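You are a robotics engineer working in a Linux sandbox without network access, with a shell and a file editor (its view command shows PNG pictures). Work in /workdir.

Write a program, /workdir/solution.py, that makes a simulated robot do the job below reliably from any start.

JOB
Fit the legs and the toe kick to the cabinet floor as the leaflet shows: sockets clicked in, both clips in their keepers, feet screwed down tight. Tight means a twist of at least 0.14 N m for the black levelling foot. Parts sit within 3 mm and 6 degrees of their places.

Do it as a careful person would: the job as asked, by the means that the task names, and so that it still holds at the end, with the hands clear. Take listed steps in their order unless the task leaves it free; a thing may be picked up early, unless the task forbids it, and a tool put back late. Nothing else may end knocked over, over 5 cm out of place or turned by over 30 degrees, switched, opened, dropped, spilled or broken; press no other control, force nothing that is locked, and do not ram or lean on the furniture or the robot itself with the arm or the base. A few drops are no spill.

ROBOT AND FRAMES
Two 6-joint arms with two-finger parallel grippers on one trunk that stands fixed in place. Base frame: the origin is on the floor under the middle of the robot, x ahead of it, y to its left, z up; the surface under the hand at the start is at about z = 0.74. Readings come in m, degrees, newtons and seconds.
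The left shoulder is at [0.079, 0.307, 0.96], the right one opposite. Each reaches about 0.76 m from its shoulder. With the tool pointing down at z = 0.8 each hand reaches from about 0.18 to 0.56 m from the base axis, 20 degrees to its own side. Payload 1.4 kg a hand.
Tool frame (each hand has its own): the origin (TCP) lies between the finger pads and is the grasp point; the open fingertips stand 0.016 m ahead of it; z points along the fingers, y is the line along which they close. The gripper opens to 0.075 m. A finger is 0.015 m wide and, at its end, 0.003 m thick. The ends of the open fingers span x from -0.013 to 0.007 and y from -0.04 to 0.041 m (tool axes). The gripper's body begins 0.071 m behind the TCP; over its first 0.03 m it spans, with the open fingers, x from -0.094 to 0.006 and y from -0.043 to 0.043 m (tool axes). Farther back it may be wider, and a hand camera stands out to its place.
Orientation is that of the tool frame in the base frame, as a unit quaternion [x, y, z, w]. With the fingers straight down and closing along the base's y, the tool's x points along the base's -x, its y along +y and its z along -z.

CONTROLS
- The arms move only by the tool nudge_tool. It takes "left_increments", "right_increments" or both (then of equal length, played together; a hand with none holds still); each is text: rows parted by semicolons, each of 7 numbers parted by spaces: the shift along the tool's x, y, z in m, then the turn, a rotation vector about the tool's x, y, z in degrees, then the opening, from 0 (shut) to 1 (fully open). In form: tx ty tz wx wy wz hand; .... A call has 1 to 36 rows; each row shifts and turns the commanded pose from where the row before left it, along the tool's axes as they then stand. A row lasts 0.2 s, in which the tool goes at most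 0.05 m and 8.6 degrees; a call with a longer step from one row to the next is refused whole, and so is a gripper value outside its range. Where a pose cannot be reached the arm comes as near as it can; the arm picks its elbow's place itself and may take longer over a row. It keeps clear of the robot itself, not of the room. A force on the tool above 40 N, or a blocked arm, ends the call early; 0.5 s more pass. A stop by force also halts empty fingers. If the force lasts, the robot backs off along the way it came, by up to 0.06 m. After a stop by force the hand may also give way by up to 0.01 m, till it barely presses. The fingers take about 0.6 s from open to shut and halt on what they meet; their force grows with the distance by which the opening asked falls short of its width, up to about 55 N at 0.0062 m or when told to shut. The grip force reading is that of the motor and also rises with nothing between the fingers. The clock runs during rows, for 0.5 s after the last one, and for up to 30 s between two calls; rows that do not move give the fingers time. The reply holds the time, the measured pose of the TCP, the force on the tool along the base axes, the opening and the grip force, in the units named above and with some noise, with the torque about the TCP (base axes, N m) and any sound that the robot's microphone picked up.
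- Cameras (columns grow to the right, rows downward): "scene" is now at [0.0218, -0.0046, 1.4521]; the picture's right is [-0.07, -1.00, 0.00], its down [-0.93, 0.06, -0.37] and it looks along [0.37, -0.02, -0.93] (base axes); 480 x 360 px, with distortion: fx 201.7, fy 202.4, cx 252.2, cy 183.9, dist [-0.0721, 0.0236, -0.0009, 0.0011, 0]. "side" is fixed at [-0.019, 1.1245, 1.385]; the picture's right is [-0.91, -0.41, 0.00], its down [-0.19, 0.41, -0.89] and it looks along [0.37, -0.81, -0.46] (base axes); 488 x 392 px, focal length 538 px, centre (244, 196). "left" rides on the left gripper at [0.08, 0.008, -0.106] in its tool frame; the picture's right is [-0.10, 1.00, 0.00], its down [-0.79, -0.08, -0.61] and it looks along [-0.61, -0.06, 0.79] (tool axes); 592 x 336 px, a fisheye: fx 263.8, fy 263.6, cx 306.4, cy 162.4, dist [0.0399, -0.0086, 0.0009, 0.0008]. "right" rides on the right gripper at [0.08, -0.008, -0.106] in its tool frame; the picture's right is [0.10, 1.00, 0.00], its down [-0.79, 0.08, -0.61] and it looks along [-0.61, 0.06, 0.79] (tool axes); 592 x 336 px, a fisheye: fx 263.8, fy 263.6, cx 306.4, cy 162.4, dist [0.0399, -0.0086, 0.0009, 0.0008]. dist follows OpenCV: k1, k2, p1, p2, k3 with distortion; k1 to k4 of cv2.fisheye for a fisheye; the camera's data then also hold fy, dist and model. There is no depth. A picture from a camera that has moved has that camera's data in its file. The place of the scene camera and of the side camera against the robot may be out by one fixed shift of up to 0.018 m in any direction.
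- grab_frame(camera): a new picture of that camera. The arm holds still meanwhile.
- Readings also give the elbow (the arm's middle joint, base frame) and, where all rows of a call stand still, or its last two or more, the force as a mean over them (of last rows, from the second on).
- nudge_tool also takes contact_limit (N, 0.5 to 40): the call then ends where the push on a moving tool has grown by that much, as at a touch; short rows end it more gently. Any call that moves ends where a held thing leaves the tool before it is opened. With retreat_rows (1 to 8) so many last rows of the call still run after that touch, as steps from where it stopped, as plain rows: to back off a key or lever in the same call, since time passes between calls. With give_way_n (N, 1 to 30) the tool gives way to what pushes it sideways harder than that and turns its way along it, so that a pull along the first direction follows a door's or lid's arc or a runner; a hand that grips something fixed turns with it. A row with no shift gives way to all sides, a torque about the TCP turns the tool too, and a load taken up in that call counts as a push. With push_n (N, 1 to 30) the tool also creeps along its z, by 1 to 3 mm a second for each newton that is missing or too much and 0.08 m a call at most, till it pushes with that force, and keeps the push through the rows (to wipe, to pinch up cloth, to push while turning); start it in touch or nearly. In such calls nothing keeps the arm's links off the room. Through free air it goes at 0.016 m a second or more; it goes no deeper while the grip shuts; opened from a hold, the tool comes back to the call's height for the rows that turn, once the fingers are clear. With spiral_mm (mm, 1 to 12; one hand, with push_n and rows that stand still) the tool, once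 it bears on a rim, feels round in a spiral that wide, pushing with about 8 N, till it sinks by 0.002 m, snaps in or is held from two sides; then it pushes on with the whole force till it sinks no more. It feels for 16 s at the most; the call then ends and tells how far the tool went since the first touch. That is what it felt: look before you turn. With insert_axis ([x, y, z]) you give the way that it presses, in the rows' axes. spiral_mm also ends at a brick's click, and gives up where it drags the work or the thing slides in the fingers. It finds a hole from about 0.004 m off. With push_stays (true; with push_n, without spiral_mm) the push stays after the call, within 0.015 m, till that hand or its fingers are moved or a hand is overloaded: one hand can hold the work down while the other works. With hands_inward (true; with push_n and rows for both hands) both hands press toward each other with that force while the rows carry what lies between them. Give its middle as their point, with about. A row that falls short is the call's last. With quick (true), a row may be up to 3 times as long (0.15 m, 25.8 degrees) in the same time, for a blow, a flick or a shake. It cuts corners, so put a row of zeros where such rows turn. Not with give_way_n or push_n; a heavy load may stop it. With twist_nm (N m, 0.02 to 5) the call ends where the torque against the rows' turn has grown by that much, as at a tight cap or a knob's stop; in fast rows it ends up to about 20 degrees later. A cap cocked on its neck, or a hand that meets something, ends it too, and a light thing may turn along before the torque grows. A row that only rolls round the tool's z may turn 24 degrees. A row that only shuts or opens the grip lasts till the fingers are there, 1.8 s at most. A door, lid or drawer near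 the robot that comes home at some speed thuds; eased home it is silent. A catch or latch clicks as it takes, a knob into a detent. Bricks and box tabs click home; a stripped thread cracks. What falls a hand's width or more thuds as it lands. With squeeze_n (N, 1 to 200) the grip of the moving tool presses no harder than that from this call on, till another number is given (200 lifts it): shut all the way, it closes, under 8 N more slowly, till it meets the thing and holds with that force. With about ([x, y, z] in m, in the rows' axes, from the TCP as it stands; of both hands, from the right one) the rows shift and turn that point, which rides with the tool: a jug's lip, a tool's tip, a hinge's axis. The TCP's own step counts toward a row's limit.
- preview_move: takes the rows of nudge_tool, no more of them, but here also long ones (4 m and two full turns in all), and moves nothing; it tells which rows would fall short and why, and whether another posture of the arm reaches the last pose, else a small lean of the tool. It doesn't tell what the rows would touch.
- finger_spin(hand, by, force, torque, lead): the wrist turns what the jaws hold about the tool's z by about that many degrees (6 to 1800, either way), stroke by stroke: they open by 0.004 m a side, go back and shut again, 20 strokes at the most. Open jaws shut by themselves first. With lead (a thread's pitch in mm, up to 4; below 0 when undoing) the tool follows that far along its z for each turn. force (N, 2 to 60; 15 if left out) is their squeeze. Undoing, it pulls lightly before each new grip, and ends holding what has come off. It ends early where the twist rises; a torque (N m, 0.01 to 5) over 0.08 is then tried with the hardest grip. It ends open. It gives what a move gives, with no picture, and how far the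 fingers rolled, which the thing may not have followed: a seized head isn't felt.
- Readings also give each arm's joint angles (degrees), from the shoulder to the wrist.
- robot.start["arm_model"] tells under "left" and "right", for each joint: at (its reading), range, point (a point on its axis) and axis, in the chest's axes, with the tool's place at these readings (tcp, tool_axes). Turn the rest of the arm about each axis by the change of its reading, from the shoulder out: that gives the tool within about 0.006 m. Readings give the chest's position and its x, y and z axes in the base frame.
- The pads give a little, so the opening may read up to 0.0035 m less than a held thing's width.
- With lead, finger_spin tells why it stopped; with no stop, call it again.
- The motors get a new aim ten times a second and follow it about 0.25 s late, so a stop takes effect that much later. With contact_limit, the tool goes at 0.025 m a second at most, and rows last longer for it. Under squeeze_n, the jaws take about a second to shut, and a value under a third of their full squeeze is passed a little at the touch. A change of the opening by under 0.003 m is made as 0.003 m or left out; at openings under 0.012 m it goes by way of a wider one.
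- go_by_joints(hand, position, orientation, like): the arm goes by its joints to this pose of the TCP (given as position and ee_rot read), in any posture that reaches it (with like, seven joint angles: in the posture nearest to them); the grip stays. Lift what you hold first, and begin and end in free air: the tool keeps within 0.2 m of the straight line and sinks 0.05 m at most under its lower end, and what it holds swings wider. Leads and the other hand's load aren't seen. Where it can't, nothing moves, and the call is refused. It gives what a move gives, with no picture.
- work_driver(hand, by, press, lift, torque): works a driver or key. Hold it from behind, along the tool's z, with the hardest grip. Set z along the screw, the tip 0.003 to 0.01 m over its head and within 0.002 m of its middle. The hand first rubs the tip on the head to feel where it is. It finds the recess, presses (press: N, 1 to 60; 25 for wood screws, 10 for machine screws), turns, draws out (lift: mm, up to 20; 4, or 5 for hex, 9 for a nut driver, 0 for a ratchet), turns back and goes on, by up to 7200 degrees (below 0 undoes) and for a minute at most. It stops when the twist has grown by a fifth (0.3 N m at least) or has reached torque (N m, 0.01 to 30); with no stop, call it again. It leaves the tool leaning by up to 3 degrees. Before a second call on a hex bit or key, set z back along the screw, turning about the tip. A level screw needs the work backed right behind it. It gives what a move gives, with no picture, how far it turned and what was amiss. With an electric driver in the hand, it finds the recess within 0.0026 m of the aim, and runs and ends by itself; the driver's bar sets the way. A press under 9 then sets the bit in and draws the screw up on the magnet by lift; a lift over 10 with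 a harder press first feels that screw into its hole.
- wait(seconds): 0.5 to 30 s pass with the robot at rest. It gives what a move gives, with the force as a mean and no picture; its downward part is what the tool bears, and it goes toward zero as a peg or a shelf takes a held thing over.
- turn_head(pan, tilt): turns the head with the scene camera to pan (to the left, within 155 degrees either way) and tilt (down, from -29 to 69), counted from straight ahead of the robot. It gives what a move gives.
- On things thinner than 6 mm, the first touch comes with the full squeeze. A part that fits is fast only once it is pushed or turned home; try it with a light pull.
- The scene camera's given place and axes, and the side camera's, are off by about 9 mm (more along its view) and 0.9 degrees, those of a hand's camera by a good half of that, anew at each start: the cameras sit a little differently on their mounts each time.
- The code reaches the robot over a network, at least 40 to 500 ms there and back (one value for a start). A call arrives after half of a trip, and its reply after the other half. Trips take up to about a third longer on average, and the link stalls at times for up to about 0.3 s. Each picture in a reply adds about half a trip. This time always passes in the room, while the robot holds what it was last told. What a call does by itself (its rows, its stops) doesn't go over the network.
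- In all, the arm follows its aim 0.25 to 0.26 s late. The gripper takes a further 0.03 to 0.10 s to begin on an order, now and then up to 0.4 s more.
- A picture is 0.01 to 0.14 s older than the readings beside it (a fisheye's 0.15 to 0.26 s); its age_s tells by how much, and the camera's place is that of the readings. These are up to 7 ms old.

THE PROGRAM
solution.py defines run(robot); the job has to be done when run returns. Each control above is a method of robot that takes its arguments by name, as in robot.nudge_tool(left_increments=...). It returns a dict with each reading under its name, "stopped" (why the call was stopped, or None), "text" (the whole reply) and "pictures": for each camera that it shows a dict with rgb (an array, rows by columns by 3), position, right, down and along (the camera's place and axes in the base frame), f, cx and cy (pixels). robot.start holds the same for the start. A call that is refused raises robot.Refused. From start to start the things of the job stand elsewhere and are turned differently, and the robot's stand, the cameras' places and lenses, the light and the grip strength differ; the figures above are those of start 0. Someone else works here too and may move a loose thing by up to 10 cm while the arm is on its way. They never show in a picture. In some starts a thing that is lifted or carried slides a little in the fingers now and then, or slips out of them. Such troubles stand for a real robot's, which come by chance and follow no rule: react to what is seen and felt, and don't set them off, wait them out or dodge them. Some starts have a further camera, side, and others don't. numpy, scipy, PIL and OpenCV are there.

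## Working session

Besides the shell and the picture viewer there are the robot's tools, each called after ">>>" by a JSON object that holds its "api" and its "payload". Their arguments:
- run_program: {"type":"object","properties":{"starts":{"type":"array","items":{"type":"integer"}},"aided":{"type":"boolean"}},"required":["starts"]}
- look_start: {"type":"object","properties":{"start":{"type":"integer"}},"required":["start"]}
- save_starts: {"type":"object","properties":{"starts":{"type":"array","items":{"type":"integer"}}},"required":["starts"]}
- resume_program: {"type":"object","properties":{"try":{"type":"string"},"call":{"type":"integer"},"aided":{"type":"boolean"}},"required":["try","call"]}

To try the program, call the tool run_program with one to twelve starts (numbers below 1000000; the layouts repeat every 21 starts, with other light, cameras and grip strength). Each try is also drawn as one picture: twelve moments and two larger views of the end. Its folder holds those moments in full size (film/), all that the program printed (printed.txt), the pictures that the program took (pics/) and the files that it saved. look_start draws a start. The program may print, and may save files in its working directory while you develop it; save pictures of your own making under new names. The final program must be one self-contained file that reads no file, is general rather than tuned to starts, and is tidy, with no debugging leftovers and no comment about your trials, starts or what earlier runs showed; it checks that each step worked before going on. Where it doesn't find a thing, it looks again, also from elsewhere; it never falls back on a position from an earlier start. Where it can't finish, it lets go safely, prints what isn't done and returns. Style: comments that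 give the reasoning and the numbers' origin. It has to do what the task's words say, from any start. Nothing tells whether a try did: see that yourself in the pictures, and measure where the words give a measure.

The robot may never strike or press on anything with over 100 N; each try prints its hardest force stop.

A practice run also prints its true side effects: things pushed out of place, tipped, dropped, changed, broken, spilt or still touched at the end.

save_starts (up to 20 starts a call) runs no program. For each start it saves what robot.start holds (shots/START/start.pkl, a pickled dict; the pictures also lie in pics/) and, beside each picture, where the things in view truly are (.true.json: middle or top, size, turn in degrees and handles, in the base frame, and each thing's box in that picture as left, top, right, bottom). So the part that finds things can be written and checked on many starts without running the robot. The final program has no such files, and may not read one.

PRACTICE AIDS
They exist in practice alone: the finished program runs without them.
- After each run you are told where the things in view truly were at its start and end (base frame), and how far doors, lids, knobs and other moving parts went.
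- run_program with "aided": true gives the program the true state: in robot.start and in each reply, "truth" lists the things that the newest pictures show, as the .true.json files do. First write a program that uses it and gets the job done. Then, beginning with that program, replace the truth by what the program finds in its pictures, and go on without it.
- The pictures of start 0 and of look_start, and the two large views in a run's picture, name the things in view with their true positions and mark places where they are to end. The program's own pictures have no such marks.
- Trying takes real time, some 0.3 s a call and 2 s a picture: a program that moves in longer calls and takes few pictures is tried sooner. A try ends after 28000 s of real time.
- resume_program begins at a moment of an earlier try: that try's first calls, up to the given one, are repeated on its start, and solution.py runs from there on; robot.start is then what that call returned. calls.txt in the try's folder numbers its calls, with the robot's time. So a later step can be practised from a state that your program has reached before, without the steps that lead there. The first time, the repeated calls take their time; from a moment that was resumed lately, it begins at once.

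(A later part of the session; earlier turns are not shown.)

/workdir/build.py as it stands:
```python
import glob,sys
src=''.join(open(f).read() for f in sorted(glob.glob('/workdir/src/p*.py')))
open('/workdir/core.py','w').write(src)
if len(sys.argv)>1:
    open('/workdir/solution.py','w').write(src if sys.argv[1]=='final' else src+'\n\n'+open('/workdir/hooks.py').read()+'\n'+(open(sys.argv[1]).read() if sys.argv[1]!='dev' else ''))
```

View /workdir/start0/pics/000_scene.png

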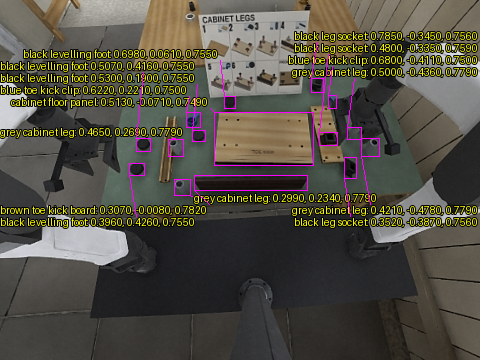

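```bash
cd /workdir; cat g.sh rv.py tp.py t53.py t47.py lint.py ed.py; ls runs | tail -30; for d in runs/039*; do echo == $d; grep -E "TROUBLE|== result" $d/log.txt | cut -c1-170; done
```

```text
#!/bin/bash
# g.sh [run] [pattern]: marked lines of the newest (or given) run
r=${1:-$(ls runs | sort | tail -1)}
for d in runs/$r*; do echo "== $d"; grep -E "${2:->>|call [0-9]+ [nfw]|Trace|Error|Trouble|CHECK}" $d/log.txt | sed 's/  */ /g; s/\[ /[/g; s/ \]/]/g' | cut -c1-${W:-200} | tail -${N:-150}; done
# replay helper: scene + view of picture n of a run
import sys,os,glob
os.environ['OMP_NUM_THREADS']='1'
from mont import mont
_src=open('/workdir/core.py').read(); _h=open('/workdir/hooks.py').read()
_h=_h.replace("_LOG=open('log.txt','w',buffering=1)","import sys; _LOG=sys.stdout").replace("_ST=int(_os.getcwd().split('start')[-1].split('_')[0])","_ST=0")
_h=_h.replace("@wrap(Scene,'picture')\n","")
exec(compile(_src,'core.py','exec')); exec(compile(_h,'hooks.py','exec'))
class Fake:
    start={f'{n}_{k}':v for n in SIDES for k,v in(('position',[0,0,0]),('ee_rot',[0,0,0,1]),('joint angles',[0]*7),('gripper_width',0),('ft_torque',[0]*3),('force',[0]*3))}
    start['pictures']={n:dict(right=[1,0,0],down=[0,1,0],along=[0,0,1],position=[0,0,0]) for n in SIDES}
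    def grab_frame(s,camera): return {'pictures':{camera:s.pic}}
def rdir(run): return glob.glob(f'/workdir/runs/{run}*')[0] if not os.path.isdir(f'/workdir/runs/{run}') else f'/workdir/runs/{run}'
def replay(run,n,cls=None):
    d=undump(rdir(run)+'/v%03d.gz'%n); f=Fake(); f.pic=d['pic']; S=(cls or globals().get("Job",Planner))(f); restore(S,d['state'])
    if os.path.exists(rdir(run)+'/survey.gz'):
        s=undump(rdir(run)+'/survey.gz'); S.mat,S.fixed=s['mat'],s['fixed']
    for a in S.arms.values(): a.call=lambda *a,**k:None; a.mount=inverse(a.read_pose)@camera_pose(d['pic'])
    S.calibration.moved=lambda *a:None
    Dev.truth=d['truth']; Dev.scene=S
    return S,S.picture(d['name'])
def label(im,t): cv2.putText(im,str(t),(4,16),0,0.55,(0,255,255),2); return im
if __name__=='__main__':
    run=sys.argv[1]; ims=[]; s=float(os.environ.get('S',1.3)); raw=os.environ.get('RAW')
    for n in sys.argv[2:]:
        S,v=replay(run,int(n))
        if not raw and v.name in SIDES:
            log=lambda *a:None
            S.see_panel(v)
            for t in S.things:
                if t.holder is S.arms[v.name]: S.see(v,t,spread(2,3))
        im=draw(v,[] if raw=='2' else S.bodies(v),s)
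        if os.environ.get('CROP'):
            x,y,w,h=[int(float(a)*s) for a in os.environ['CROP'].split(',')]; im=np.ascontiguousarray(im[y:y+h,x:x+w])
        ims.append(label(im,n))
    cv2.imwrite('/workdir/tmp/a.png',mont(ims,int(os.environ.get('C',2))))
from rv import *
import rv; rv.log=lambda *a:None
import time
def hp(M,arm):
    q=arm.joints_at(M); return 'lean%.0f room%.0f roll%.0f'%(180-tilt(M),joint_room(q),q[5])
for run in sys.argv[1:]:
    S=Job(Fake()); restore(S,undump(rdir(run)+'/survey.gz')); print('=====',run,S.panel[:2,3]*1000,yaw(S.panel))
    for a in S.arms.values(): a.joints=joints_for(a.side,a.home); a.read_pose=a.home
    stamp(S.fixed,ARM_BASES,LEVEL)
    def aside(t):
        t0=time.time(); m=S.plan_aside(t)
        if isinstance(m,Drag): print('aside DRAG',t.kind.name,np.round(t.middle*1000),m.cost,hp(m.pick,m.arm),m.way*1000); t.put(shift(m.way)@t.pose)
        else: print('aside',t.kind.name,np.round(t.middle*1000),m.arm.name,'c%.1f w%d'%(m.cost,t.kind.costs[m.index[1]]),hp(m.pick,m.arm),'->',hp(m.place,m.arm),np.round(m.target[:2,3]*1000),'y%.0f %.1fs'%(yaw(m.target),time.time()-t0)); t.put(m.target)
    S.put_aside=aside
    class Stop(Exception): pass
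    def park(): raise Stop
    for a in S.arms.values(): a.park=park
    try: S.gather()
    except Trouble as e: print('FAIL gather',e)
    for kind in (SOCKETS,LEGS,BOARDS,CLIPS,FEET):
        if kind is LEGS and S.panel_way() is not None:
            way=S.panel_way(); print('aside: WAY',way*1000)
            try: rv.checkpoint=lambda *a:None; S.draw_panel(way)
            except Stop: S.calibration.panel=shift(way)@S.calibration.panel
            except Trouble as e: print('FAIL draw',e)
        for seat in sorted(S.seats(kind),key=lambda X:-(S.panel@X)[0,3]):
            out=[];t0=time.time()
            for _ in range(6):
                try: m=S.plan(kind,S.panel@seat)
                except Trouble as e:
                    out.append('FAIL '+str(e))
                    if S.loose(kind): t=S.loose(kind)[0]; out.append(str(t.middle*1000)); t.put(S.panel@seat); t.hand_to(S.calibration)
                    break
                if isinstance(m,Drag):
                    out.append('DRAG %s c%.1f w%.0f %s %s'%(np.round(m.thing.middle*1000),m.cost,m.width*1000,hp(m.pick,m.arm),m.way*1000)); m.thing.put(shift(m.way)@m.thing.pose); continue
                out.append('%s c%.1f w%d %s -> %s%s'%(m.arm.name[0],m.cost,kind.costs[m.index[1]],hp(m.pick,m.arm),hp(m.place,m.arm),'' if m.final else ' at %s'%np.round(m.target[:2,3]*100).astype(int)))
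                m.thing.put(m.target)
                if m.final: m.thing.hand_to(S.calibration); break
            if len(out)>1 or m.cost>11 or os.environ.get('V'): print(kind.name,np.round((S.panel@seat)[:2,3]*100).astype(int),' | '.join(out),'%.1fs'%(time.time()-t0))
from rv import *
import rv,time; rv.log=lambda *a:None
for run,kind in (('039_start21',SOCKETS),('039_start26',SOCKETS),('039_start35',SOCKETS),('039_start37',SOCKETS),('039_start35',CLIPS),('039_start21',FEET)):
  for tl in ((0,31,-31) if kind is SOCKETS else (0,)):
    S=Job(Fake()); restore(S,undump(rdir(run)+'/survey.gz'))
    thing=max(S.loose(kind),key=lambda t:t.middle[0]); S.things=[t for t in S.things if t is thing or t.kind is not SOCKETS]
    if tl:
        R=rot(2,thing.heading)@rot(0,tl); thing.put(shift([*thing.pose[:2,3],TABLE-carry(R,SOCKET.points)[:,2].min()])@R)
    t0=time.time(); ds=sorted(S.drags(thing),key=lambda d:d.cost); print(run,kind.name,tl,'%.1fs'%(time.time()-t0))
    for d in ds[:2]:
        q=d.arm.joints_at(d.pick); P=carry(d.pick,hand_points(d.width+GAPE,d.arm.side))
        print('   c%.1f w%.0f lean%.0f'%(d.cost,d.width*1000,180-tilt(d.pick)),q,d.way*1000,'tip',(carry(d.pick,FINGERTIP)-thing.middle)*1000,'cam%.0f'%((P[-8:,2].min()-TABLE)*1000),'hover room %.1f'%joint_room(d.arm.joints_at(d.hover)))
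from rv import *
import rv; rv.log=lambda *a:None
S=Job(Fake()); restore(S,undump('runs/039_start41/cp_557.gz'))
A=S.arms['right']; print(A.joints,A.load and A.load.kind.name, A.pose[:3,3], fmt(S.panel))
h=S.heights(); im=cv2.applyColorMap(np.uint8(np.clip((h-0.74)/0.15,0,1)*255),cv2.COLORMAP_JET)
P=carry(A.pose,A.points(0)); r,c=cells(P)
im[r,c]=255
print(P[:,2].min())
cv2.imwrite('tmp/a.png',cv2.resize(im[::-1,::-1][100:520,100:750],None,fx=2,fy=2,interpolation=0))
O=Obstacles(h)
for up in (0,0.025,0.05,0.08,0.12,0.17,0.23):
    M=shift(up*UP)@A.pose; print(up,joint_room(A.joints_at(M)),A.joints_at(M),O.level(carry(M[None],A.points(0)),0.025),O.level(carry(M[None],A.points(0)),0.012))
for up in (0,0.025,0.05,0.08,0.12,0.17,0.23):
    M=shift(up*UP)@A.home; print(up,joint_room(A.joints_at(M)),A.joints_at(M),O.level(carry(M[None],A.points(0)),0.025),O.level(carry(M[None],A.points(0)),0.012),carry(M,A.points(0))[:,2].min())
# crude check: names that are read but never bound, attributes never set, unused top-level names, long lines
import ast,builtins,sys,re
src=open('/workdir/core.py').read(); T=ast.parse(src)
bound=set(dir(builtins)); read={}
for n in ast.walk(T):
    if isinstance(n,ast.Name): (bound.add(n.id) if isinstance(n.ctx,ast.Store) else read.setdefault(n.id,n.lineno))
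    elif isinstance(n,(ast.FunctionDef,ast.ClassDef)): bound.add(n.name)
    elif isinstance(n,ast.arg): bound.add(n.arg)
    elif isinstance(n,ast.alias): bound.add((n.asname or n.name).split('.')[0])
    elif isinstance(n,ast.ExceptHandler): bound.add(n.name)
print('unbound',[(k,v) for k,v in read.items() if k not in bound])
defs={n.name for n in ast.walk(T) if isinstance(n,(ast.FunctionDef,ast.ClassDef))}|{t.id for n in T.body if isinstance(n,ast.Assign) for x in n.targets for t in ast.walk(x) if isinstance(t,ast.Name)}
sets={n.attr for n in ast.walk(T) if isinstance(n,ast.Attribute) and isinstance(n.ctx,ast.Store)}
gets={n.attr for n in ast.walk(T) if isinstance(n,ast.Attribute) and isinstance(n.ctx,ast.Load)}
print('unused',sorted(d for d in defs|sets if d not in read and d not in gets and not d.startswith('__')))
own={n.attr for n in ast.walk(T) if isinstance(n,ast.Attribute) and isinstance(n.value,ast.Name) and n.value.id in('self','arm','thing','move','view','kind','sweep','fit','foot','board','clip')}
print('no such attr',sorted(a for a in own if a not in sets|defs|bound))
print('long',[i+1 for i,l in enumerate(src.split('\n')) if len(l)>int(sys.argv[1] if len(sys.argv)>1 else 125)], 'lines',src.count('\n'))
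import glob
def sub(a,b,n=1):
    fs=[f for f in glob.glob('/workdir/src/p*.py') if a in open(f).read()]
    assert len(fs)==1,(fs,a)
    s=open(fs[0]).read(); assert n==0 or s.count(a)==n,(s.count(a),a); open(fs[0],'w').write(s.replace(a,b))
def cut(a,b,new):
    """replace from the start of a up to (not including) b"""
    fs=[f for f in glob.glob('/workdir/src/p*.py') if a in open(f).read()]
    assert len(fs)==1,(fs,a)
    s=open(fs[0]).read(); i=s.index(a); j=len(s) if b is None else s.index(b,i+1); open(fs[0],'w').write(s[:i]+new+s[j:])
031_start2
031_start3
031_start4
031_start5
031_start6
031_start7
031_start9
032_start3
033_start3
034_start3
035_start3
036_start4
037_start4
038_start13
038_start14
038_start15
038_start16
038_start17
038_start18
038_start19
038_start20
039_start21
039_start26
039_start35
039_start36
039_start37
039_start39
039_start40
039_start41
040_start37
== runs/039_start21
 119 !! TROUBLE there is no way to put the foot aside call 46 pic 14 attempt prepare gather put_aside approach plan plan_aside cheapest
 266 == result socket True [ 0.3 -1.6  1.5] [ 0.2  0.  -0.3] TRUE [ 0.2 -0.   0.5] y-0 t0
 303 == result socket True [0.1 0.2 0.5] [-0.1 -0.1  0.1] TRUE [0.  0.5 0.5] y1 t0
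 311 !! TROUBLE the fingers closed to 0.000 m on the socket call 174 pic 33 attempt step fit_socket bring carry_out grasp close_on
 377 == result socket True [ 0.3 -3.2  1.6] [ 4.2  0.1 -0.1] TRUE [ 0.2 -0.3  0.5] y-0 t0
 413 !! TROUBLE the right arm was stopped on its way: stopped in row 13 (right hand): the force on the tool passed its limit at 40 N (the readings are from after the stop
 427 !! TROUBLE the right arm was stopped on its way: stopped in row 7 (right hand): the force on the tool passed its limit at 40 N (the readings are from after the stop)
 429 !! TROUBLE the right arm was stopped on its way: out of reach call 254 pic 48 attempt recover look_round overview park travel follow
 451 !! TROUBLE the right arm was stopped on its way: stopped in row 7 (right hand): the force on the tool passed its limit at 40 N (the readings are from after the stop)
 464 !! TROUBLE the right arm was stopped on its way: stopped in row 8 (right hand): the force on the tool passed its limit at 47 N (the readings are from after the stop)
 493 !! TROUBLE no good view of a socket call 304 pic 65 attempt step fit_socket bring approach
 523 !! TROUBLE no good view of a socket call 330 pic 74 attempt step fit_socket bring approach
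    if Dev.troubles>=MAX_TROUBLES: raise TooMany('too many troubles')
== runs/039_start26
 197 !! TROUBLE no good view of a socket call 95 pic 22 attempt step fit_socket bring approach
 239 == result socket True [ 0.3 -0.3  1. ] [-0.2 -0.1 -0.2] TRUE [ 0.3 -0.1  0.5] y-0 t0
 306 == result socket True [-0.4 -0.9  1.2] [ 0.3 -0.2 -0.3] TRUE [0.3 0.1 0.5] y0 t0
 398 == result socket True [0.  0.1 1. ] [-0.1 -0.1 -0.1] TRUE [ 0.4 -0.1  0.5] y-0 t0
 513 !! TROUBLE the socket cannot be brought to its seat call 351 pic 55 attempt step fit_socket bring
 633 !! TROUBLE the socket cannot be brought to its seat call 469 pic 77 attempt step fit_socket bring
 736 !! TROUBLE the socket cannot be brought to its seat call 567 pic 92 attempt step fit_socket bring
 841 !! TROUBLE the socket cannot be brought to its seat call 662 pic 107 attempt step fit_socket bring
 940 !! TROUBLE the socket cannot be brought to its seat call 764 pic 122 attempt step fit_socket bring
1046 !! TROUBLE the socket cannot be brought to its seat call 866 pic 138 attempt step fit_socket bring
1140 !! TROUBLE the socket cannot be brought to its seat call 960 pic 153 attempt step fit_socket bring
1208 !! TROUBLE a socket is no longer where it was call 1024 pic 164 attempt step fit_socket bring approach
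    if Dev.troubles>=MAX_TROUBLES: raise TooMany('too many troubles')
== runs/039_start35
 192 == result socket True [-0.4  0.3  0.7] [ 0.5  0.  -0.2] TRUE [ 0.3 -0.1  0.5] y-0 t0
 231 == result socket True [-0.1  0.3  0.9] [-0.1  0.1 -0.1] TRUE [ 0.4 -0.3  0.5] y-0 t0
 311 == result socket True [-0.1 -0.   0.4] [ 0.   0.1 -0.2] TRUE [-0.2 -0.7  0.5] y-0 t0
 460 !! TROUBLE the socket cannot be brought to its seat call 297 pic 48 attempt step fit_socket bring
 528 !! TROUBLE no socket can be taken call 348 pic 56 attempt step fit_socket bring approach plan cheapest
 534 !! TROUBLE no socket can be taken call 351 pic 57 attempt step fit_socket bring approach plan cheapest
 536 !! TROUBLE no socket can be taken call 352 pic 58 attempt step fit_socket bring approach plan cheapest
 538 !! TROUBLE no socket can be taken call 353 pic 59 attempt step fit_socket bring approach plan cheapest
 541 !! TROUBLE no socket can be taken call 354 pic 60 attempt step fit_socket bring approach plan cheapest
 544 !! TROUBLE no socket can be taken call 355 pic 61 attempt step fit_socket bring approach plan cheapest
 546 !! TROUBLE no socket can be taken call 356 pic 62 attempt step fit_socket bring approach plan cheapest
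 548 !! TROUBLE no socket can be taken call 357 pic 63 attempt step fit_socket bring approach plan cheapest
    if Dev.troubles>=MAX_TROUBLES: raise TooMany('too many troubles')
== runs/039_start36
 192 == result socket True [ 0.1 -0.6  1.1] [ 0.1 -0.1 -0.1] TRUE [-0.3 -0.5  0.5] y0 t0
 228 == result socket True [0.  0.2 0.3] [-0.3 -0.2  0. ] TRUE [-0.7  0.9  0.5] y0 t0
 295 == result socket True [0.4 0.1 1.7] [ 0. -0.  0.] TRUE [-0.   0.2  0.5] y0 t0
 357 == result socket True [-0.1  0.3  0.7] [-0.6 -0.2  0.1] TRUE [-0.3  0.7  0.5] y0 t0
 391 == result leg True [-0.4 -1.7  1.4] [-0.2  0.3 -0.5] TRUE [-0.4 -0.7  0. ] y0 t0
 433 == result leg True [-0.5  0.2  0.3] [-0.1  0.1  0. ] TRUE [-0.7  0.9  0. ] y0 t0
 469 == result leg True [-0.1 -0.8  1.1] [-0.6  0.2  0.1] TRUE [ 0.  -0.7  0. ] y0 t0
 513 !! TROUBLE the leg is not in its place call 325 pic 56 attempt step check
 552 == result leg True [-1.   0.1  1.4] [ 0.1 -0.1  0. ] TRUE [0.6 1.7 0. ] y0 t0
 598 == result toe kick True [ 0.4 -0.  -0.1] [-0.1  0.1  0. ] TRUE [ 0.1  1.5 -0.5] y0 t0
 633 == result clip True [-1.1 -0.5  1.1] [0.  1.7 0.1] TRUE [-1.1 -1.1  0. ] y0 t0
 968 !! TROUBLE the toe kick does not come to stand in its place call 669 pic 114 attempt step fit_board
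1016 !! TROUBLE there is no way to put the clip aside call 703 pic 121 attempt step fit_board place_board bring put_aside approach plan plan_aside cheapest
1021 !! TROUBLE there is no way to put the clip aside call 705 pic 122 attempt step fit_board place_board bring put_aside approach plan plan_aside cheapest
1023 !! TROUBLE there is no way to put the clip aside call 706 pic 123 attempt step fit_board place_board bring put_aside approach plan plan_aside cheapest
1025 !! TROUBLE there is no way to put the clip aside call 707 pic 124 attempt step fit_board place_board bring put_aside approach plan plan_aside cheapest
1028 !! TROUBLE there is no way to put the clip aside call 708 pic 125 attempt step fit_board place_board bring put_aside approach plan plan_aside cheapest
1030 !! TROUBLE there is no way to put the clip aside call 709 pic 126 attempt step fit_board place_board bring put_aside approach plan plan_aside cheapest
1032 !! TROUBLE there is no way to put the clip aside call 710 pic 127 attempt step fit_board place_board bring put_aside approach plan plan_aside cheapest
    if Dev.troubles>=MAX_TROUBLES: raise TooMany('too many troubles')
== runs/039_start37
 137 == result socket True [ 0.1 -0.7  1.2] [-0.  -0.1 -0.6] TRUE [-0.1 -0.3  0.5] y-1 t0
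 179 == result socket True [-0.5 -0.3  0.7] [ 0.1  0.2 -0.3] TRUE [-0.   0.5  0.5] y-1 t0
 190 !! TROUBLE the socket slipped out of the fingers call 108 pic 22 attempt step fit_socket bring carry_out grasp follow send
 245 == result socket True [0.7 0.3 2.1] [-0.2  0.1 -0.5] TRUE [-0.1  0.6  0.5] y-1 t0
 310 !! TROUBLE no good view of a socket call 193 pic 39 attempt step fit_socket bring approach
 352 !! TROUBLE no good view of a socket call 226 pic 48 attempt step fit_socket bring approach
 485 == result socket True [0.7 0.6 1.1] [ 0.5  0.1 -0.2] TRUE [-0.   0.3  0.5] y-1 t0
 532 !! TROUBLE the leg is not in its place call 365 pic 69 attempt step check
 569 == result leg True [-0.8 -1.4  0.9] [ 0.  0. -0.] TRUE [-0.2 -0.1  0. ] y-1 t0
 611 == result leg True [-0.1 -1.   0.9] [ 0.2  0.  -0.1] TRUE [0.  0.6 0. ] y-1 t0
 654 !! TROUBLE the leg is not in its place call 461 pic 85 attempt step check
 702 !! TROUBLE the leg is not in its place call 498 pic 93 attempt step check
 748 == result leg True [-0.8 -1.1  1.9] [ 0.  -0.1 -0.7] TRUE [-0.1  0.5  0. ] y1 t0
 785 == result leg True [-0.7 -0.1  1.1] [-0.1  0.3  0. ] TRUE [-0.   0.3  0. ] y-1 t0
1108 !! TROUBLE the toe kick does not come to stand in its place call 826 pic 142 attempt step fit_board
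1150 == result toe kick True [-1.1 -0.5  1.2] [-0.5 -0.2 -0.2] TRUE [-0.6  2.5 -0.5] y-1 t0
1188 == result clip True [ 0.3 -1.1  2.3] [ 0.1 -0.8 -1.9] TRUE [-0.2 -0.7  0. ] y-2 t0
1196 == result toe kick True [-1.2 -0.6  1.3] [-0.5 -0.2 -0.2] TRUE [-0.5  2.5 -0.5] y-1 t0
1271 == result clip True [-1.   0.2  1.9] [ 0.5  0.7 -2.5] TRUE [0.1 0.3 0. ] y-3 t0
1288 == result toe kick True [-1.6 -1.1  1.6] [-0.7 -0.1 -0.1] TRUE [-0.5  2.5 -0.5] y-1 t0
1541 == result foot True [-4.5 -0.9 -0.8] [ 0.7 -2.7  0. ] TRUE [-0.2 -0.1  0.1] y2 t0
1857 == result foot True [-1.8  0.2 -0.9] [-0.2 -2.6  0. ] TRUE [0.  0.6 0.1] y7 t0
1893 !! TROUBLE no good view of a foot call 1378 pic 202 attempt step fit_foot bring approach
1954 !! TROUBLE no good view of a foot call 1430 pic 214 attempt step fit_foot bring approach
    if Dev.troubles>=MAX_TROUBLES: raise TooMany('too many troubles')
== runs/039_start39
 190 == result socket True [ 0.4 -1.1  2.2] [ 0.2 -0.1 -0.2] TRUE [-0.2 -0.3  0.5] y0 t0
 223 == result socket True [-0.2 -0.7  1.5] [-0.1 -0.3  0.1] TRUE [-0.1  0.1  0.5] y0 t0
 256 == result socket True [-0.3 -0.1  0.7] [-0.4 -0.  -0.5] TRUE [ 0.1 -0.4  0.5] y-1 t0
 297 == result socket True [-0.1 -0.3  1. ] [ 0.1 -0.2 -0.2] TRUE [0.1 0.3 0.5] y0 t0
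 345 !! TROUBLE the leg is not in its place call 224 pic 42 attempt step check
 375 == result leg True [ 0.2 -0.6  0.7] [-0.1 -0.1 -0.1] TRUE [-0.2 -0.3  0. ] y0 t0
 420 !! TROUBLE the leg is not in its place call 284 pic 54 attempt step check
 468 !! TROUBLE the leg is not in its place call 322 pic 62 attempt step check
 513 !! TROUBLE the leg is not in its place call 362 pic 70 attempt step check
 544 == result leg True [-1.4 -1.1  1.1] [-0.4  0.1  0.1] TRUE [-0.1  0.2  0. ] y0 t0
 572 !! TROUBLE no good view of a leg call 414 pic 83 attempt step fit_leg bring approach
 603 !! TROUBLE no good view of a leg call 440 pic 92 attempt step fit_leg bring approach
 630 !! TROUBLE no good view of a leg call 466 pic 101 attempt step fit_leg bring approach
 674 !! TROUBLE the leg is not in its place call 501 pic 109 attempt step check
 707 == result leg True [0.2 0.7 0.5] [ 0.2  0.1 -0.1] TRUE [ 0.1 -0.3  0. ] y-1 t0
 769 == result leg True [ 0.5 -0.7  1.2] [ 0.   0.1 -0.3] TRUE [0.1 0.3 0. ] y0 t0
 849 == result toe kick True [ 0.2 -1.1 -0.5] [-0.2  0.  -0. ] TRUE [ 0.3  0.8 -0.5] y0 t0
 890 == result clip True [ 0.2 -0.2  0.7] [ 0.6  1.2 -1.1] TRUE [ 0.2 -1.6  0. ] y-1 t0
 903 == result toe kick True [ 0.2 -1.  -0.3] [-0.1  0.  -0. ] TRUE [ 0.2  0.8 -0.5] y0 t0
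 981 == result clip True [ 0.7 -2.6  0.6] [-0.3  0.6 -1.2] TRUE [ 1.1 -0.7  0. ] y0 t0
 990 == result toe kick True [-2.2 -1.1  0.6] [ 0.1 -0.1  0. ] TRUE [ 0.3  0.8 -0.5] y0 t0
1168 == result foot True [-0.8  1.5  0.4] [-1.2 -1.1 -0. ] TRUE [-0.3 -0.5  0.1] y-6 t0
1203 !! TROUBLE the left arm was stopped on its way: out of reach call 872 pic 162 attempt step fit_foot let_go withdraw follow
    if Dev.troubles>=MAX_TROUBLES: raise TooMany('too many troubles')
== runs/039_start40
 170 == result socket True [-0.3 -0.1  0.8] [-0.3 -0.3 -0.3] TRUE [ 0.3 -0.5  0.5] y-0 t0
 221 == result socket True [-0.5 -0.1  0.2] [ 0.2 -0.1 -0.4] TRUE [ 0.3 -0.5  0.5] y-0 t0
 256 == result socket True [0.2 0.6 1.3] [-0.5  0.2 -0.2] TRUE [ 0.8 -0.5  0.5] y-0 t0
 272 !! TROUBLE the fingers closed to 0.000 m on the socket call 147 pic 30 attempt step fit_socket bring carry_out grasp close_on
 291 !! TROUBLE the fingers closed to 0.000 m on the socket call 160 pic 32 attempt step fit_socket bring carry_out grasp close_on
 355 == result socket True [0.2 0.2 1.6] [ 0.5 -0.1 -0.3] TRUE [ 0.8 -0.5  0.5] y-0 t0
 391 == result leg True [ 0.  -0.9 -0.6] [-0.8  0.1 -0.4] TRUE [ 0.4 -0.6  0. ] y-0 t0
 428 == result leg True [-0.9 -0.5  1.4] [ 0.3 -0.2 -0.3] TRUE [ 0.3 -0.5  0. ] y1 t0
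 462 == result leg True [-0.1 -1.1  1.4] [-0.4 -0.1 -0.2] TRUE [ 0.8 -0.6  0. ] y-0 t0
 500 == result leg True [ 1.2 -0.2  2. ] [-0.3  0.3  0.2] TRUE [ 0.8 -0.5  0. ] y-0 t0
 532 !! TROUBLE no good view of a toe kick call 342 pic 64 attempt step fit_board place_board bring approach
 563 !! TROUBLE no good view of a toe kick call 368 pic 73 attempt step fit_board place_board bring approach
 593 !! TROUBLE no good view of a toe kick call 394 pic 82 attempt step fit_board place_board bring approach
 627 !! TROUBLE no good view of a toe kick call 420 pic 91 attempt step fit_board place_board bring approach
 659 !! TROUBLE no good view of a toe kick call 446 pic 100 attempt step fit_board place_board bring approach
 693 !! TROUBLE no good view of a toe kick call 472 pic 109 attempt step fit_board place_board bring approach
 731 !! TROUBLE no good view of a toe kick call 498 pic 118 attempt step fit_board place_board bring approach
    if Dev.troubles>=MAX_TROUBLES: raise TooMany('too many troubles')
== runs/039_start41
 152 == result socket True [0.1 0.8 1.2] [ 0.2  0.1 -0.1] TRUE [-0.5  0.2  0.5] y0 t0
 232 == result socket True [-0.1  0.2  0.4] [0.5 0.3 0. ] TRUE [-0.4 -0.2  0.5] y0 t0
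 271 == result socket True [0.1 0.1 1. ] [ 0.1  0.1 -0.3] TRUE [-0.5  0.2  0.5] y0 t0
 343 == result socket True [-0.5 -0.   0.8] [ 0.3  0.3 -0.5] TRUE [-0.5  0.   0.5] y-1 t0
 545 !! TROUBLE the leg is not in its place call 345 pic 50 attempt step check
 581 == result leg True [0.2 0.7 1. ] [ 0.  -0.1 -0.2] TRUE [-0.2 -0.6  0. ] y-2 t0
 625 !! TROUBLE the leg is not in its place call 413 pic 62 attempt step check
 667 == result leg True [0.6 0.7 1.2] [-0.3  0.1 -0.2] TRUE [-0.1 -0.4  0. ] y-0 t0
 700 == result leg True [-0.2  1.2  1.7] [0.  0.  0.1] TRUE [ 0.  -0.6  0. ] y-0 t0
 750 !! TROUBLE the leg is not in its place call 501 pic 78 attempt step check
 786 == result leg True [-0.5  0.8  1.7] [-0.2 -0.2 -0.3] TRUE [ 0.1 -0.4  0. ] y-2 t0
 830 !! TROUBLE no free way for the right hand call 557 pic 86 attempt step fit_board place_board bring carry_out travel route
 830 !! TROUBLE no free way for the right hand call 557 pic 86 attempt recover look_round overview park travel route
 830 !! TROUBLE no free way for the right hand call 557 pic 86 attempt recover look_round overview park travel route
 831 !! TROUBLE no free way for the right hand call 557 pic 86 attempt recover look_round overview park travel route
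 831 !! TROUBLE no free way for the right hand call 557 pic 86 attempt recover look_round overview park travel route
 831 !! TROUBLE no free way for the right hand call 557 pic 86 attempt recover look_round overview park travel route
    if Dev.troubles>=MAX_TROUBLES: raise TooMany('too many troubles')
```

```bash
cd /workdir; grep -nE "STEP toe|check_board|>> lower|>> watch|settle|TROUBLE" runs/039_start36/log.txt | sed 's/  */ /g; s/\[ /[/g; s/ \]/]/g' | awk -F: '$1>0' | sed -n '/STEP toe/,$p' | cut -c1-210 | head -70
```

```text
404: 552 == STEP toe kick [357. 26.] call 351 t695 cpu84
410: 562 settle 1 [0.7 1.1 -0.7] [0.4 -0.4 -0.5]
411: 562 settle 1 [-0.2 -0.8 0.6] [0.3 -0.2 0.1]
416: 567 >> watch 63 q0.83 [1.8 -2.6 26.1] [-0.3 0. 0.1] TRUE [2.1 -0.3 26.5] y0 t0
417: 568 settle 1 [0. 1.1 -0.3] [0.5 -0.4 -0.3]
421: 570 >> watch 64 q0.81 [1.3 -0. 7.7] [-0.3 -0.7 0.5] TRUE [0.9 2.6 8.5] y1 t1
422: 576 settle 5 [-0.2 0.8 -1.2] [0.1 0.2 -0.1]
423: 582 >> lower 830.7:-2.7 829.5:-2.2 826.8:-3.3 825.8:-1.9 825.0:3.4 824.6:6.1 [-0.5 0.3 -1.3] [0.3 0. 0.1]
433: 598 >> check_board [0.4 -0. -0.1] [-0.1 0.1 0.] TRUE [0.1 1.5 -0.5] y0 t0
442: 603 settle 2 [-0.9 -0.4 -0.6] [0.1 0.3 -0.1]
443: 603 settle 1 [0.1 0.7 0.2] [-0. 0.2 0.]
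448: 610 >> watch 69 q0.81 [0.2 -3.8 91.8] [0.3 0. -0.8] TRUE [0.2 -4.9 92.] y-1 t0
449: 611 settle 1 [-0.2 1.1 -0.5] [0.4 -0.3 -0.7]
453: 613 >> watch 70 q0.73 [-0.1 0.1 69.9] [0.2 0. 1.7] TRUE [-0.1 -1. 69.] y2 t1
454: 614 settle 1 [-0.2 -0.4 -0.3] [-0.1 0.1 -0.1]
465: 633 == STEP toe kick [357. 26.] call 412 t813 cpu95
472: 643 >> check_board [-46.9 -0.6 0.2] [-0.5 -0. 0.1] TRUE [0. 1.5 -0.5] y0 t0
482: 655 settle 2 [0.5 -0.5 0.9] [-0.4 0.1 -0.]
483: 656 settle 1 [-0.3 -0.9 0.5] [0.4 -0. -0.1]
488: 664 >> watch 76 q0.87 [-7.1 -2.3 30.5] [0. 1.5 -0.1] TRUE [-5.9 0.1 31.5] y0 t2
489: 669 settle 3 [0.9 -0.9 0.6] [-0.2 -0.2 0.2]
493: 672 >> watch 77 q0.77 [-0.8 -1.6 7.5] [-0.4 0.3 0.] TRUE [-2. 1.4 7.5] y0 t2
494: 678 settle 5 [-0.8 0.2 -0.9] [0.1 0.1 -0.1]
495: 685 >> lower 828.3:-1.5 827.4:-0.1 826.1:1.9 824.4:0.5 823.4:4.6 823.0:10.9 [-1.7 0.8 -1.7] [0.2 0.4 -0.1]
502: 697 >> check_board [1.8 2.5 0.] [-0.3 -0. 0.4] TRUE [-1.2 4.5 -0.5] y0 t0
508: 706 settle 2 [0. -0.1 -0.5] [0.1 0.1 -0.]
509: 706 settle 1 [-0.9 -1. 0.3] [-0. -0.1 -0.]
514: 710 >> watch 81 q0.70 [-3. 2.1 3.] [-0.3 0.4 0.3] TRUE [-1.2 4.5 3.5] y0 t0
515: 713 settle 2 [-0.9 0.8 -1.] [0.3 -0. 0.1]
519: 715 >> watch 82 q0.82 [1. 1. 5.9] [0. -0.4 -0.2] TRUE [0.9 3.6 7.5] y0 t1
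520: 716 settle 1 [0.3 -0.1 0.1] [0. 0. -0.1]
521: 723 >> lower 829.4:-2.1 826.5:-1.8 824.7:-1.9 824.0:2.8 823.6:4.6 823.0:6.9 [-2.2 -1.1 -2.7] [0. 0.5 -0.]
528: 736 >> check_board [-55.4 -0.6 -0.1] [-0.4 0. 0.1] TRUE [-1. 1.5 -0.5] y0 t0
538: 750 settle 2 [0.2 0.1 0.3] [0.1 -0.1 0.2]
539: 750 settle 1 [-0.8 -1.3 -0.2] [0.1 0. -0.1]
544: 756 >> watch 87 q0.84 [1. 0.7 27.2] [0.1 -0.1 -0.1] TRUE [0.9 3.6 29.5] y0 t0
545: 759 settle 2 [0.6 -0.3 0.1] [-0.1 -0.2 0.]
549: 761 >> watch 88 q0.77 [-0. -0.7 7.6] [-0.1 0. -0.1] TRUE [-0.1 2.5 9.5] y0 t0
550: 766 settle 5 [0. -0.8 0.7] [-0.2 0.1 0.2]
551: 772 >> lower 828.1:-1.9 827.0:-2.4 824.7:-1.5 823.9:-1.0 823.4:4.6 823.0:7.9 [-1. -0.5 -2.8] [0.1 0.3 -0.4]
558: 786 >> check_board [-55.5 0.6 -0.1] [-0.2 -0. 0.2] TRUE [-1.1 2.5 -0.5] y0 t0
568: 800 settle 3 [-1.1 1.1 -1.4] [0.1 -0.1 0.1]
569: 802 settle 2 [-0. 0.7 1.] [-0. 0.2 -0.2]
574: 807 >> watch 93 q0.79 [-1.3 0.8 29.7] [0.1 -0.1 -0.1] TRUE [-1.1 3.5 30.5] y0 t0
575: 810 settle 2 [-0.1 1. 0.6] [-0.1 -0.1 -0.]
579: 811 >> watch 94 q0.80 [0.6 -0.2 7.4] [-0.1 0.2 -0.] TRUE [0.9 2.6 8.5] y0 t0
580: 817 settle 5 [1.2 0. -0.3] [-0. 0. 0.1]
581: 823 >> lower 827.9:-1.5 825.5:-2.2 823.8:-1.0 822.7:2.6 822.2:6.8 [-1.2 -0.8 -1.7] [0.2 0.3 -0.2]
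591: 839 >> check_board [-52.6 0.1 -0.1] [-0.4 0. 0.1] TRUE [-0.1 2.5 -0.5] y0 t0
601: 851 settle 2 [-0.9 0.1 -0.5] [-0.1 -0. 0.1]
602: 852 settle 1 [0.1 -0.5 -0.7] [0.3 -0.1 -0.2]
607: 858 >> watch 100 q0.81 [-1. 11.4 25.5] [7.3 -0.1 -0.] TRUE [-1. 2.5 22.5] y0 t0
608: 860 settle 1 [0.6 1.5 -1.4] [0.4 -0.2 -0.6]
612: 862 >> watch 101 q0.80 [2.4 1.5 9.1] [0.8 -0.7 0.7] TRUE [2.3 -2.3 6.5] y1 t7
613: 866 settle 3 [0.4 -0.3 1.3] [-0. -0.2 -0.1]
614: 871 >> lower 833.2:0.3 832.5:3.4 832.1:5.8 831.5:7.1 831.2:10.9 [-0.5 0. 1.3] [0.1 0.1 0.1]
623: 887 >> check_board [-0.4 -11.2 -0.6] [0.2 0.1 0.5] TRUE [-0.1 -9.5 -0.5] y0 t0
629: 895 settle 2 [-0.1 1. -0.1] [0.4 -0.2 -0.]
630: 895 settle 1 [0.1 -0.8 -1.4] [-0. 0.3 0.1]
635: 899 >> watch 106 q0.77 [-3.1 -11.3 4.8] [0.5 0.2 0.3] TRUE [-0.1 -9.5 4.5] y0 t0
636: 902 settle 2 [-0.6 1.1 0.2] [0.1 -0.3 -0.]
640: 904 >> watch 107 q0.80 [1.5 1.2 4.7] [-0.2 -0.2 0.1] TRUE [1.9 3.7 5.5] y0 t1
641: 908 settle 3 [0. -0. -0.4] [0. 0.1 0.1]
642: 914 >> lower 832.0:-3.4 830.0:-3.4 828.9:-2.9 826.8:-2.0 826.3:-0.3 826.2:6.9 [-1.3 0.6 -1.9] [0.4 0.1 -0.3]
649: 927 >> check_board [3.2 0. 0.1] [-0.4 -0. -0.2] TRUE [-0. 2.5 -0.5] y0 t0
655: 935 settle 2 [-0.3 -0.5 0.6] [-0.2 0.1 -0.1]
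656: 936 settle 2 [-0. -0.3 0.5] [-0.1 -0. 0.1]
661: 940 >> watch 111 q0.81 [-3.3 1. 3.9] [-0.1 0.3 -0.4] TRUE [0.9 3.6 5.5] y0 t0
662: 940 settle 0 [-1.1 -1.6 1.1] [-0.3 -0. 0.5]
666: 942 >> watch 112 q0.82 [-3.3 0.8 4.2] [-0.1 0.2 -0.5] TRUE [0.9 3.6 5.5] y0 t0
```

```bash
cd /workdir; grep -nE "STEP toe|check_board|>> lower|TROUBLE" runs/039_start37/log.txt | sed 's/  */ /g; s/\[ /[/g; s/ \]/]/g' | sed -n '/STEP toe/,$p' | cut -c1-250 | head -30; python3 build.py; python3 t47.py | head -5
```

```text
577: 786 == STEP toe kick [363. -76.] call 559 t1230 cpu90
598: 820 >> lower 830.0:-2.4 828.1:-1.7 826.6:-2.9 824.7:-1.9 824.5:3.2 824.1:7.2 [0.2 -0.7 -1.6] [0. -0. -0.3]
605: 830 >> check_board [-0.2 -1.2 1.2] [-0.2 -0.1 -0.2] TRUE [0.5 1.5 -0.5] y-1 t0
624: 853 >> lower 830.0:-2.6 828.3:-3.0 827.3:-2.6 825.7:-0.8 825.2:4.2 [0.3 -1. -1.6] [-0.2 -0.1 -0.1]
631: 863 >> check_board [0.9 -1.7 0.8] [-0.2 -0.1 -0.1] TRUE [0.3 0.5 -0.5] y-1 t0
650: 894 >> lower 831.2:-1.9 829.0:-2.1 826.9:-0.4 826.1:1.9 825.9:6.1 [-0.2 1.9 -2.] [0.1 0.2 -0.4]
657: 905 >> check_board [-1.7 1.8 0.7] [0. -0.1 -0.3] TRUE [-1.4 3.6 -0.5] y-1 t0
676: 937 >> lower 830.1:-3.1 829.2:-2.3 827.1:-2.8 825.7:-2.7 824.3:0.5 823.9:4.8 [-0.1 1.8 -1.4] [0.3 0.3 0.1]
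683: 947 >> check_board [0.1 1.8 0.9] [-0.1 -0.1 0.2] TRUE [0.6 3.5 -0.5] y0 t0
702: 975 >> lower 831.2:-1.4 828.7:-1.4 827.3:-1.8 826.5:1.5 826.3:6.4 [0.2 0.4 -1.] [0.3 0.1 0.2]
709: 986 >> check_board [-0.1 0.6 0.6] [0. -0.1 0.3] TRUE [0.5 2.5 -0.5] y0 t0
728:1017 >> lower 831.4:-3.5 829.4:-1.2 827.2:-2.5 826.4:3.9 826.0:7.4 [1. -2.9 -2.2] [-0. 0.1 -0.2]
735:1029 >> check_board [1. -3.5 1.] [-0.2 -0.1 0.] TRUE [1.1 -1.6 -0.5] y0 t0
754:1058 >> lower 828.3:-3.0 827.8:-2.0 826.0:-2.9 824.4:-2.0 823.0:-0.2 822.5:6.6 [0.7 0.8 -2.4] [-0.2 0. -0.]
761:1068 >> check_board [3. 1.8 0.6] [0. -0. -0.] TRUE [2.5 3.3 -0.5] y-1 t0
780:1097 >> lower 830.3:-2.6 828.0:-2.2 826.2:-0.9 825.8:3.8 825.6:8.5 [-2.7 -1.2 -1.9] [0.1 0.1 0.]
787:1108 >> check_board [-4. -1.8 0.9] [-0.2 -0.1 0.2] TRUE [-3.7 0.8 -0.5] y0 t0
788:1108 !! TROUBLE the toe kick does not come to stand in its place call 826 pic 142 attempt step fit_board
793:1110 == STEP toe kick [363. -76.] call 828 t1726 cpu143
812:1140 >> lower 830.5:-2.5 829.1:-2.8 827.6:-1.6 825.9:0.9 825.6:6.2 [-0.1 0.8 -1.4] [-0. 0.2 -0.3]
819:1150 >> check_board [-1.1 -0.5 1.2] [-0.5 -0.2 -0.2] TRUE [-0.6 2.5 -0.5] y-1 t0
851:1188 == STEP toe kick [363. -77.] call 889 t1846 cpu152
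858:1196 >> check_board [-1.2 -0.6 1.3] [-0.5 -0.2 -0.2] TRUE [-0.5 2.5 -0.5] y-1 t0
875:1220 >> lower 763.0:1.1 761.1:1.5 759.5:0.8 757.7:3.3 757.0:8.0 [-115.2 84.5 -41.3] [0.2 0.5 -49.7]
915:1271 == STEP toe kick [363. -77.] call 951 t1981 cpu162
925:1288 >> check_board [-1.6 -1.1 1.6] [-0.7 -0.1 -0.1] TRUE [-0.5 2.5 -0.5] y-1 t0
959:1335 >> lower 773.9:0.9 771.7:0.7 769.6:1.8 766.9:1.5 765.1:5.0 [47.9 -132.1 -88.8] [-0.7 -0.4 -4.8]
1307:1893 !! TROUBLE no good view of a foot call 1378 pic 202 attempt step fit_foot bring approach
1330:1924 >> lower 782.7:0.1 781.1:0.4 779.2:1.1 777.3:0.3 775.2:2.7 774.7:6.7 [-77.6 -203.3 -88.] [-0.1 -0.2 -4.4]
1355:1954 !! TROUBLE no good view of a foot call 1430 pic 214 attempt step fit_foot bring approach
[52.4 40.  89.4 73.9 -8.9 19.1] toe kick [ 0.3 -0.1  0.9] [472.5 -26.6 757.6] [-0.   0.  91.5]
0.7659890564298847
0 14.081203117204993 [52.3 40.  89.4 73.9 -8.8 19.1] [4] [5]
0.025 9.513873279253218 [52.3 37.8 87.1 78.5 -8.8 19.1] [5] [5]
0.05 4.7528208706764445 [52.3 35.9 84.2 83.2 -8.9 19.2] [5] [5]
```

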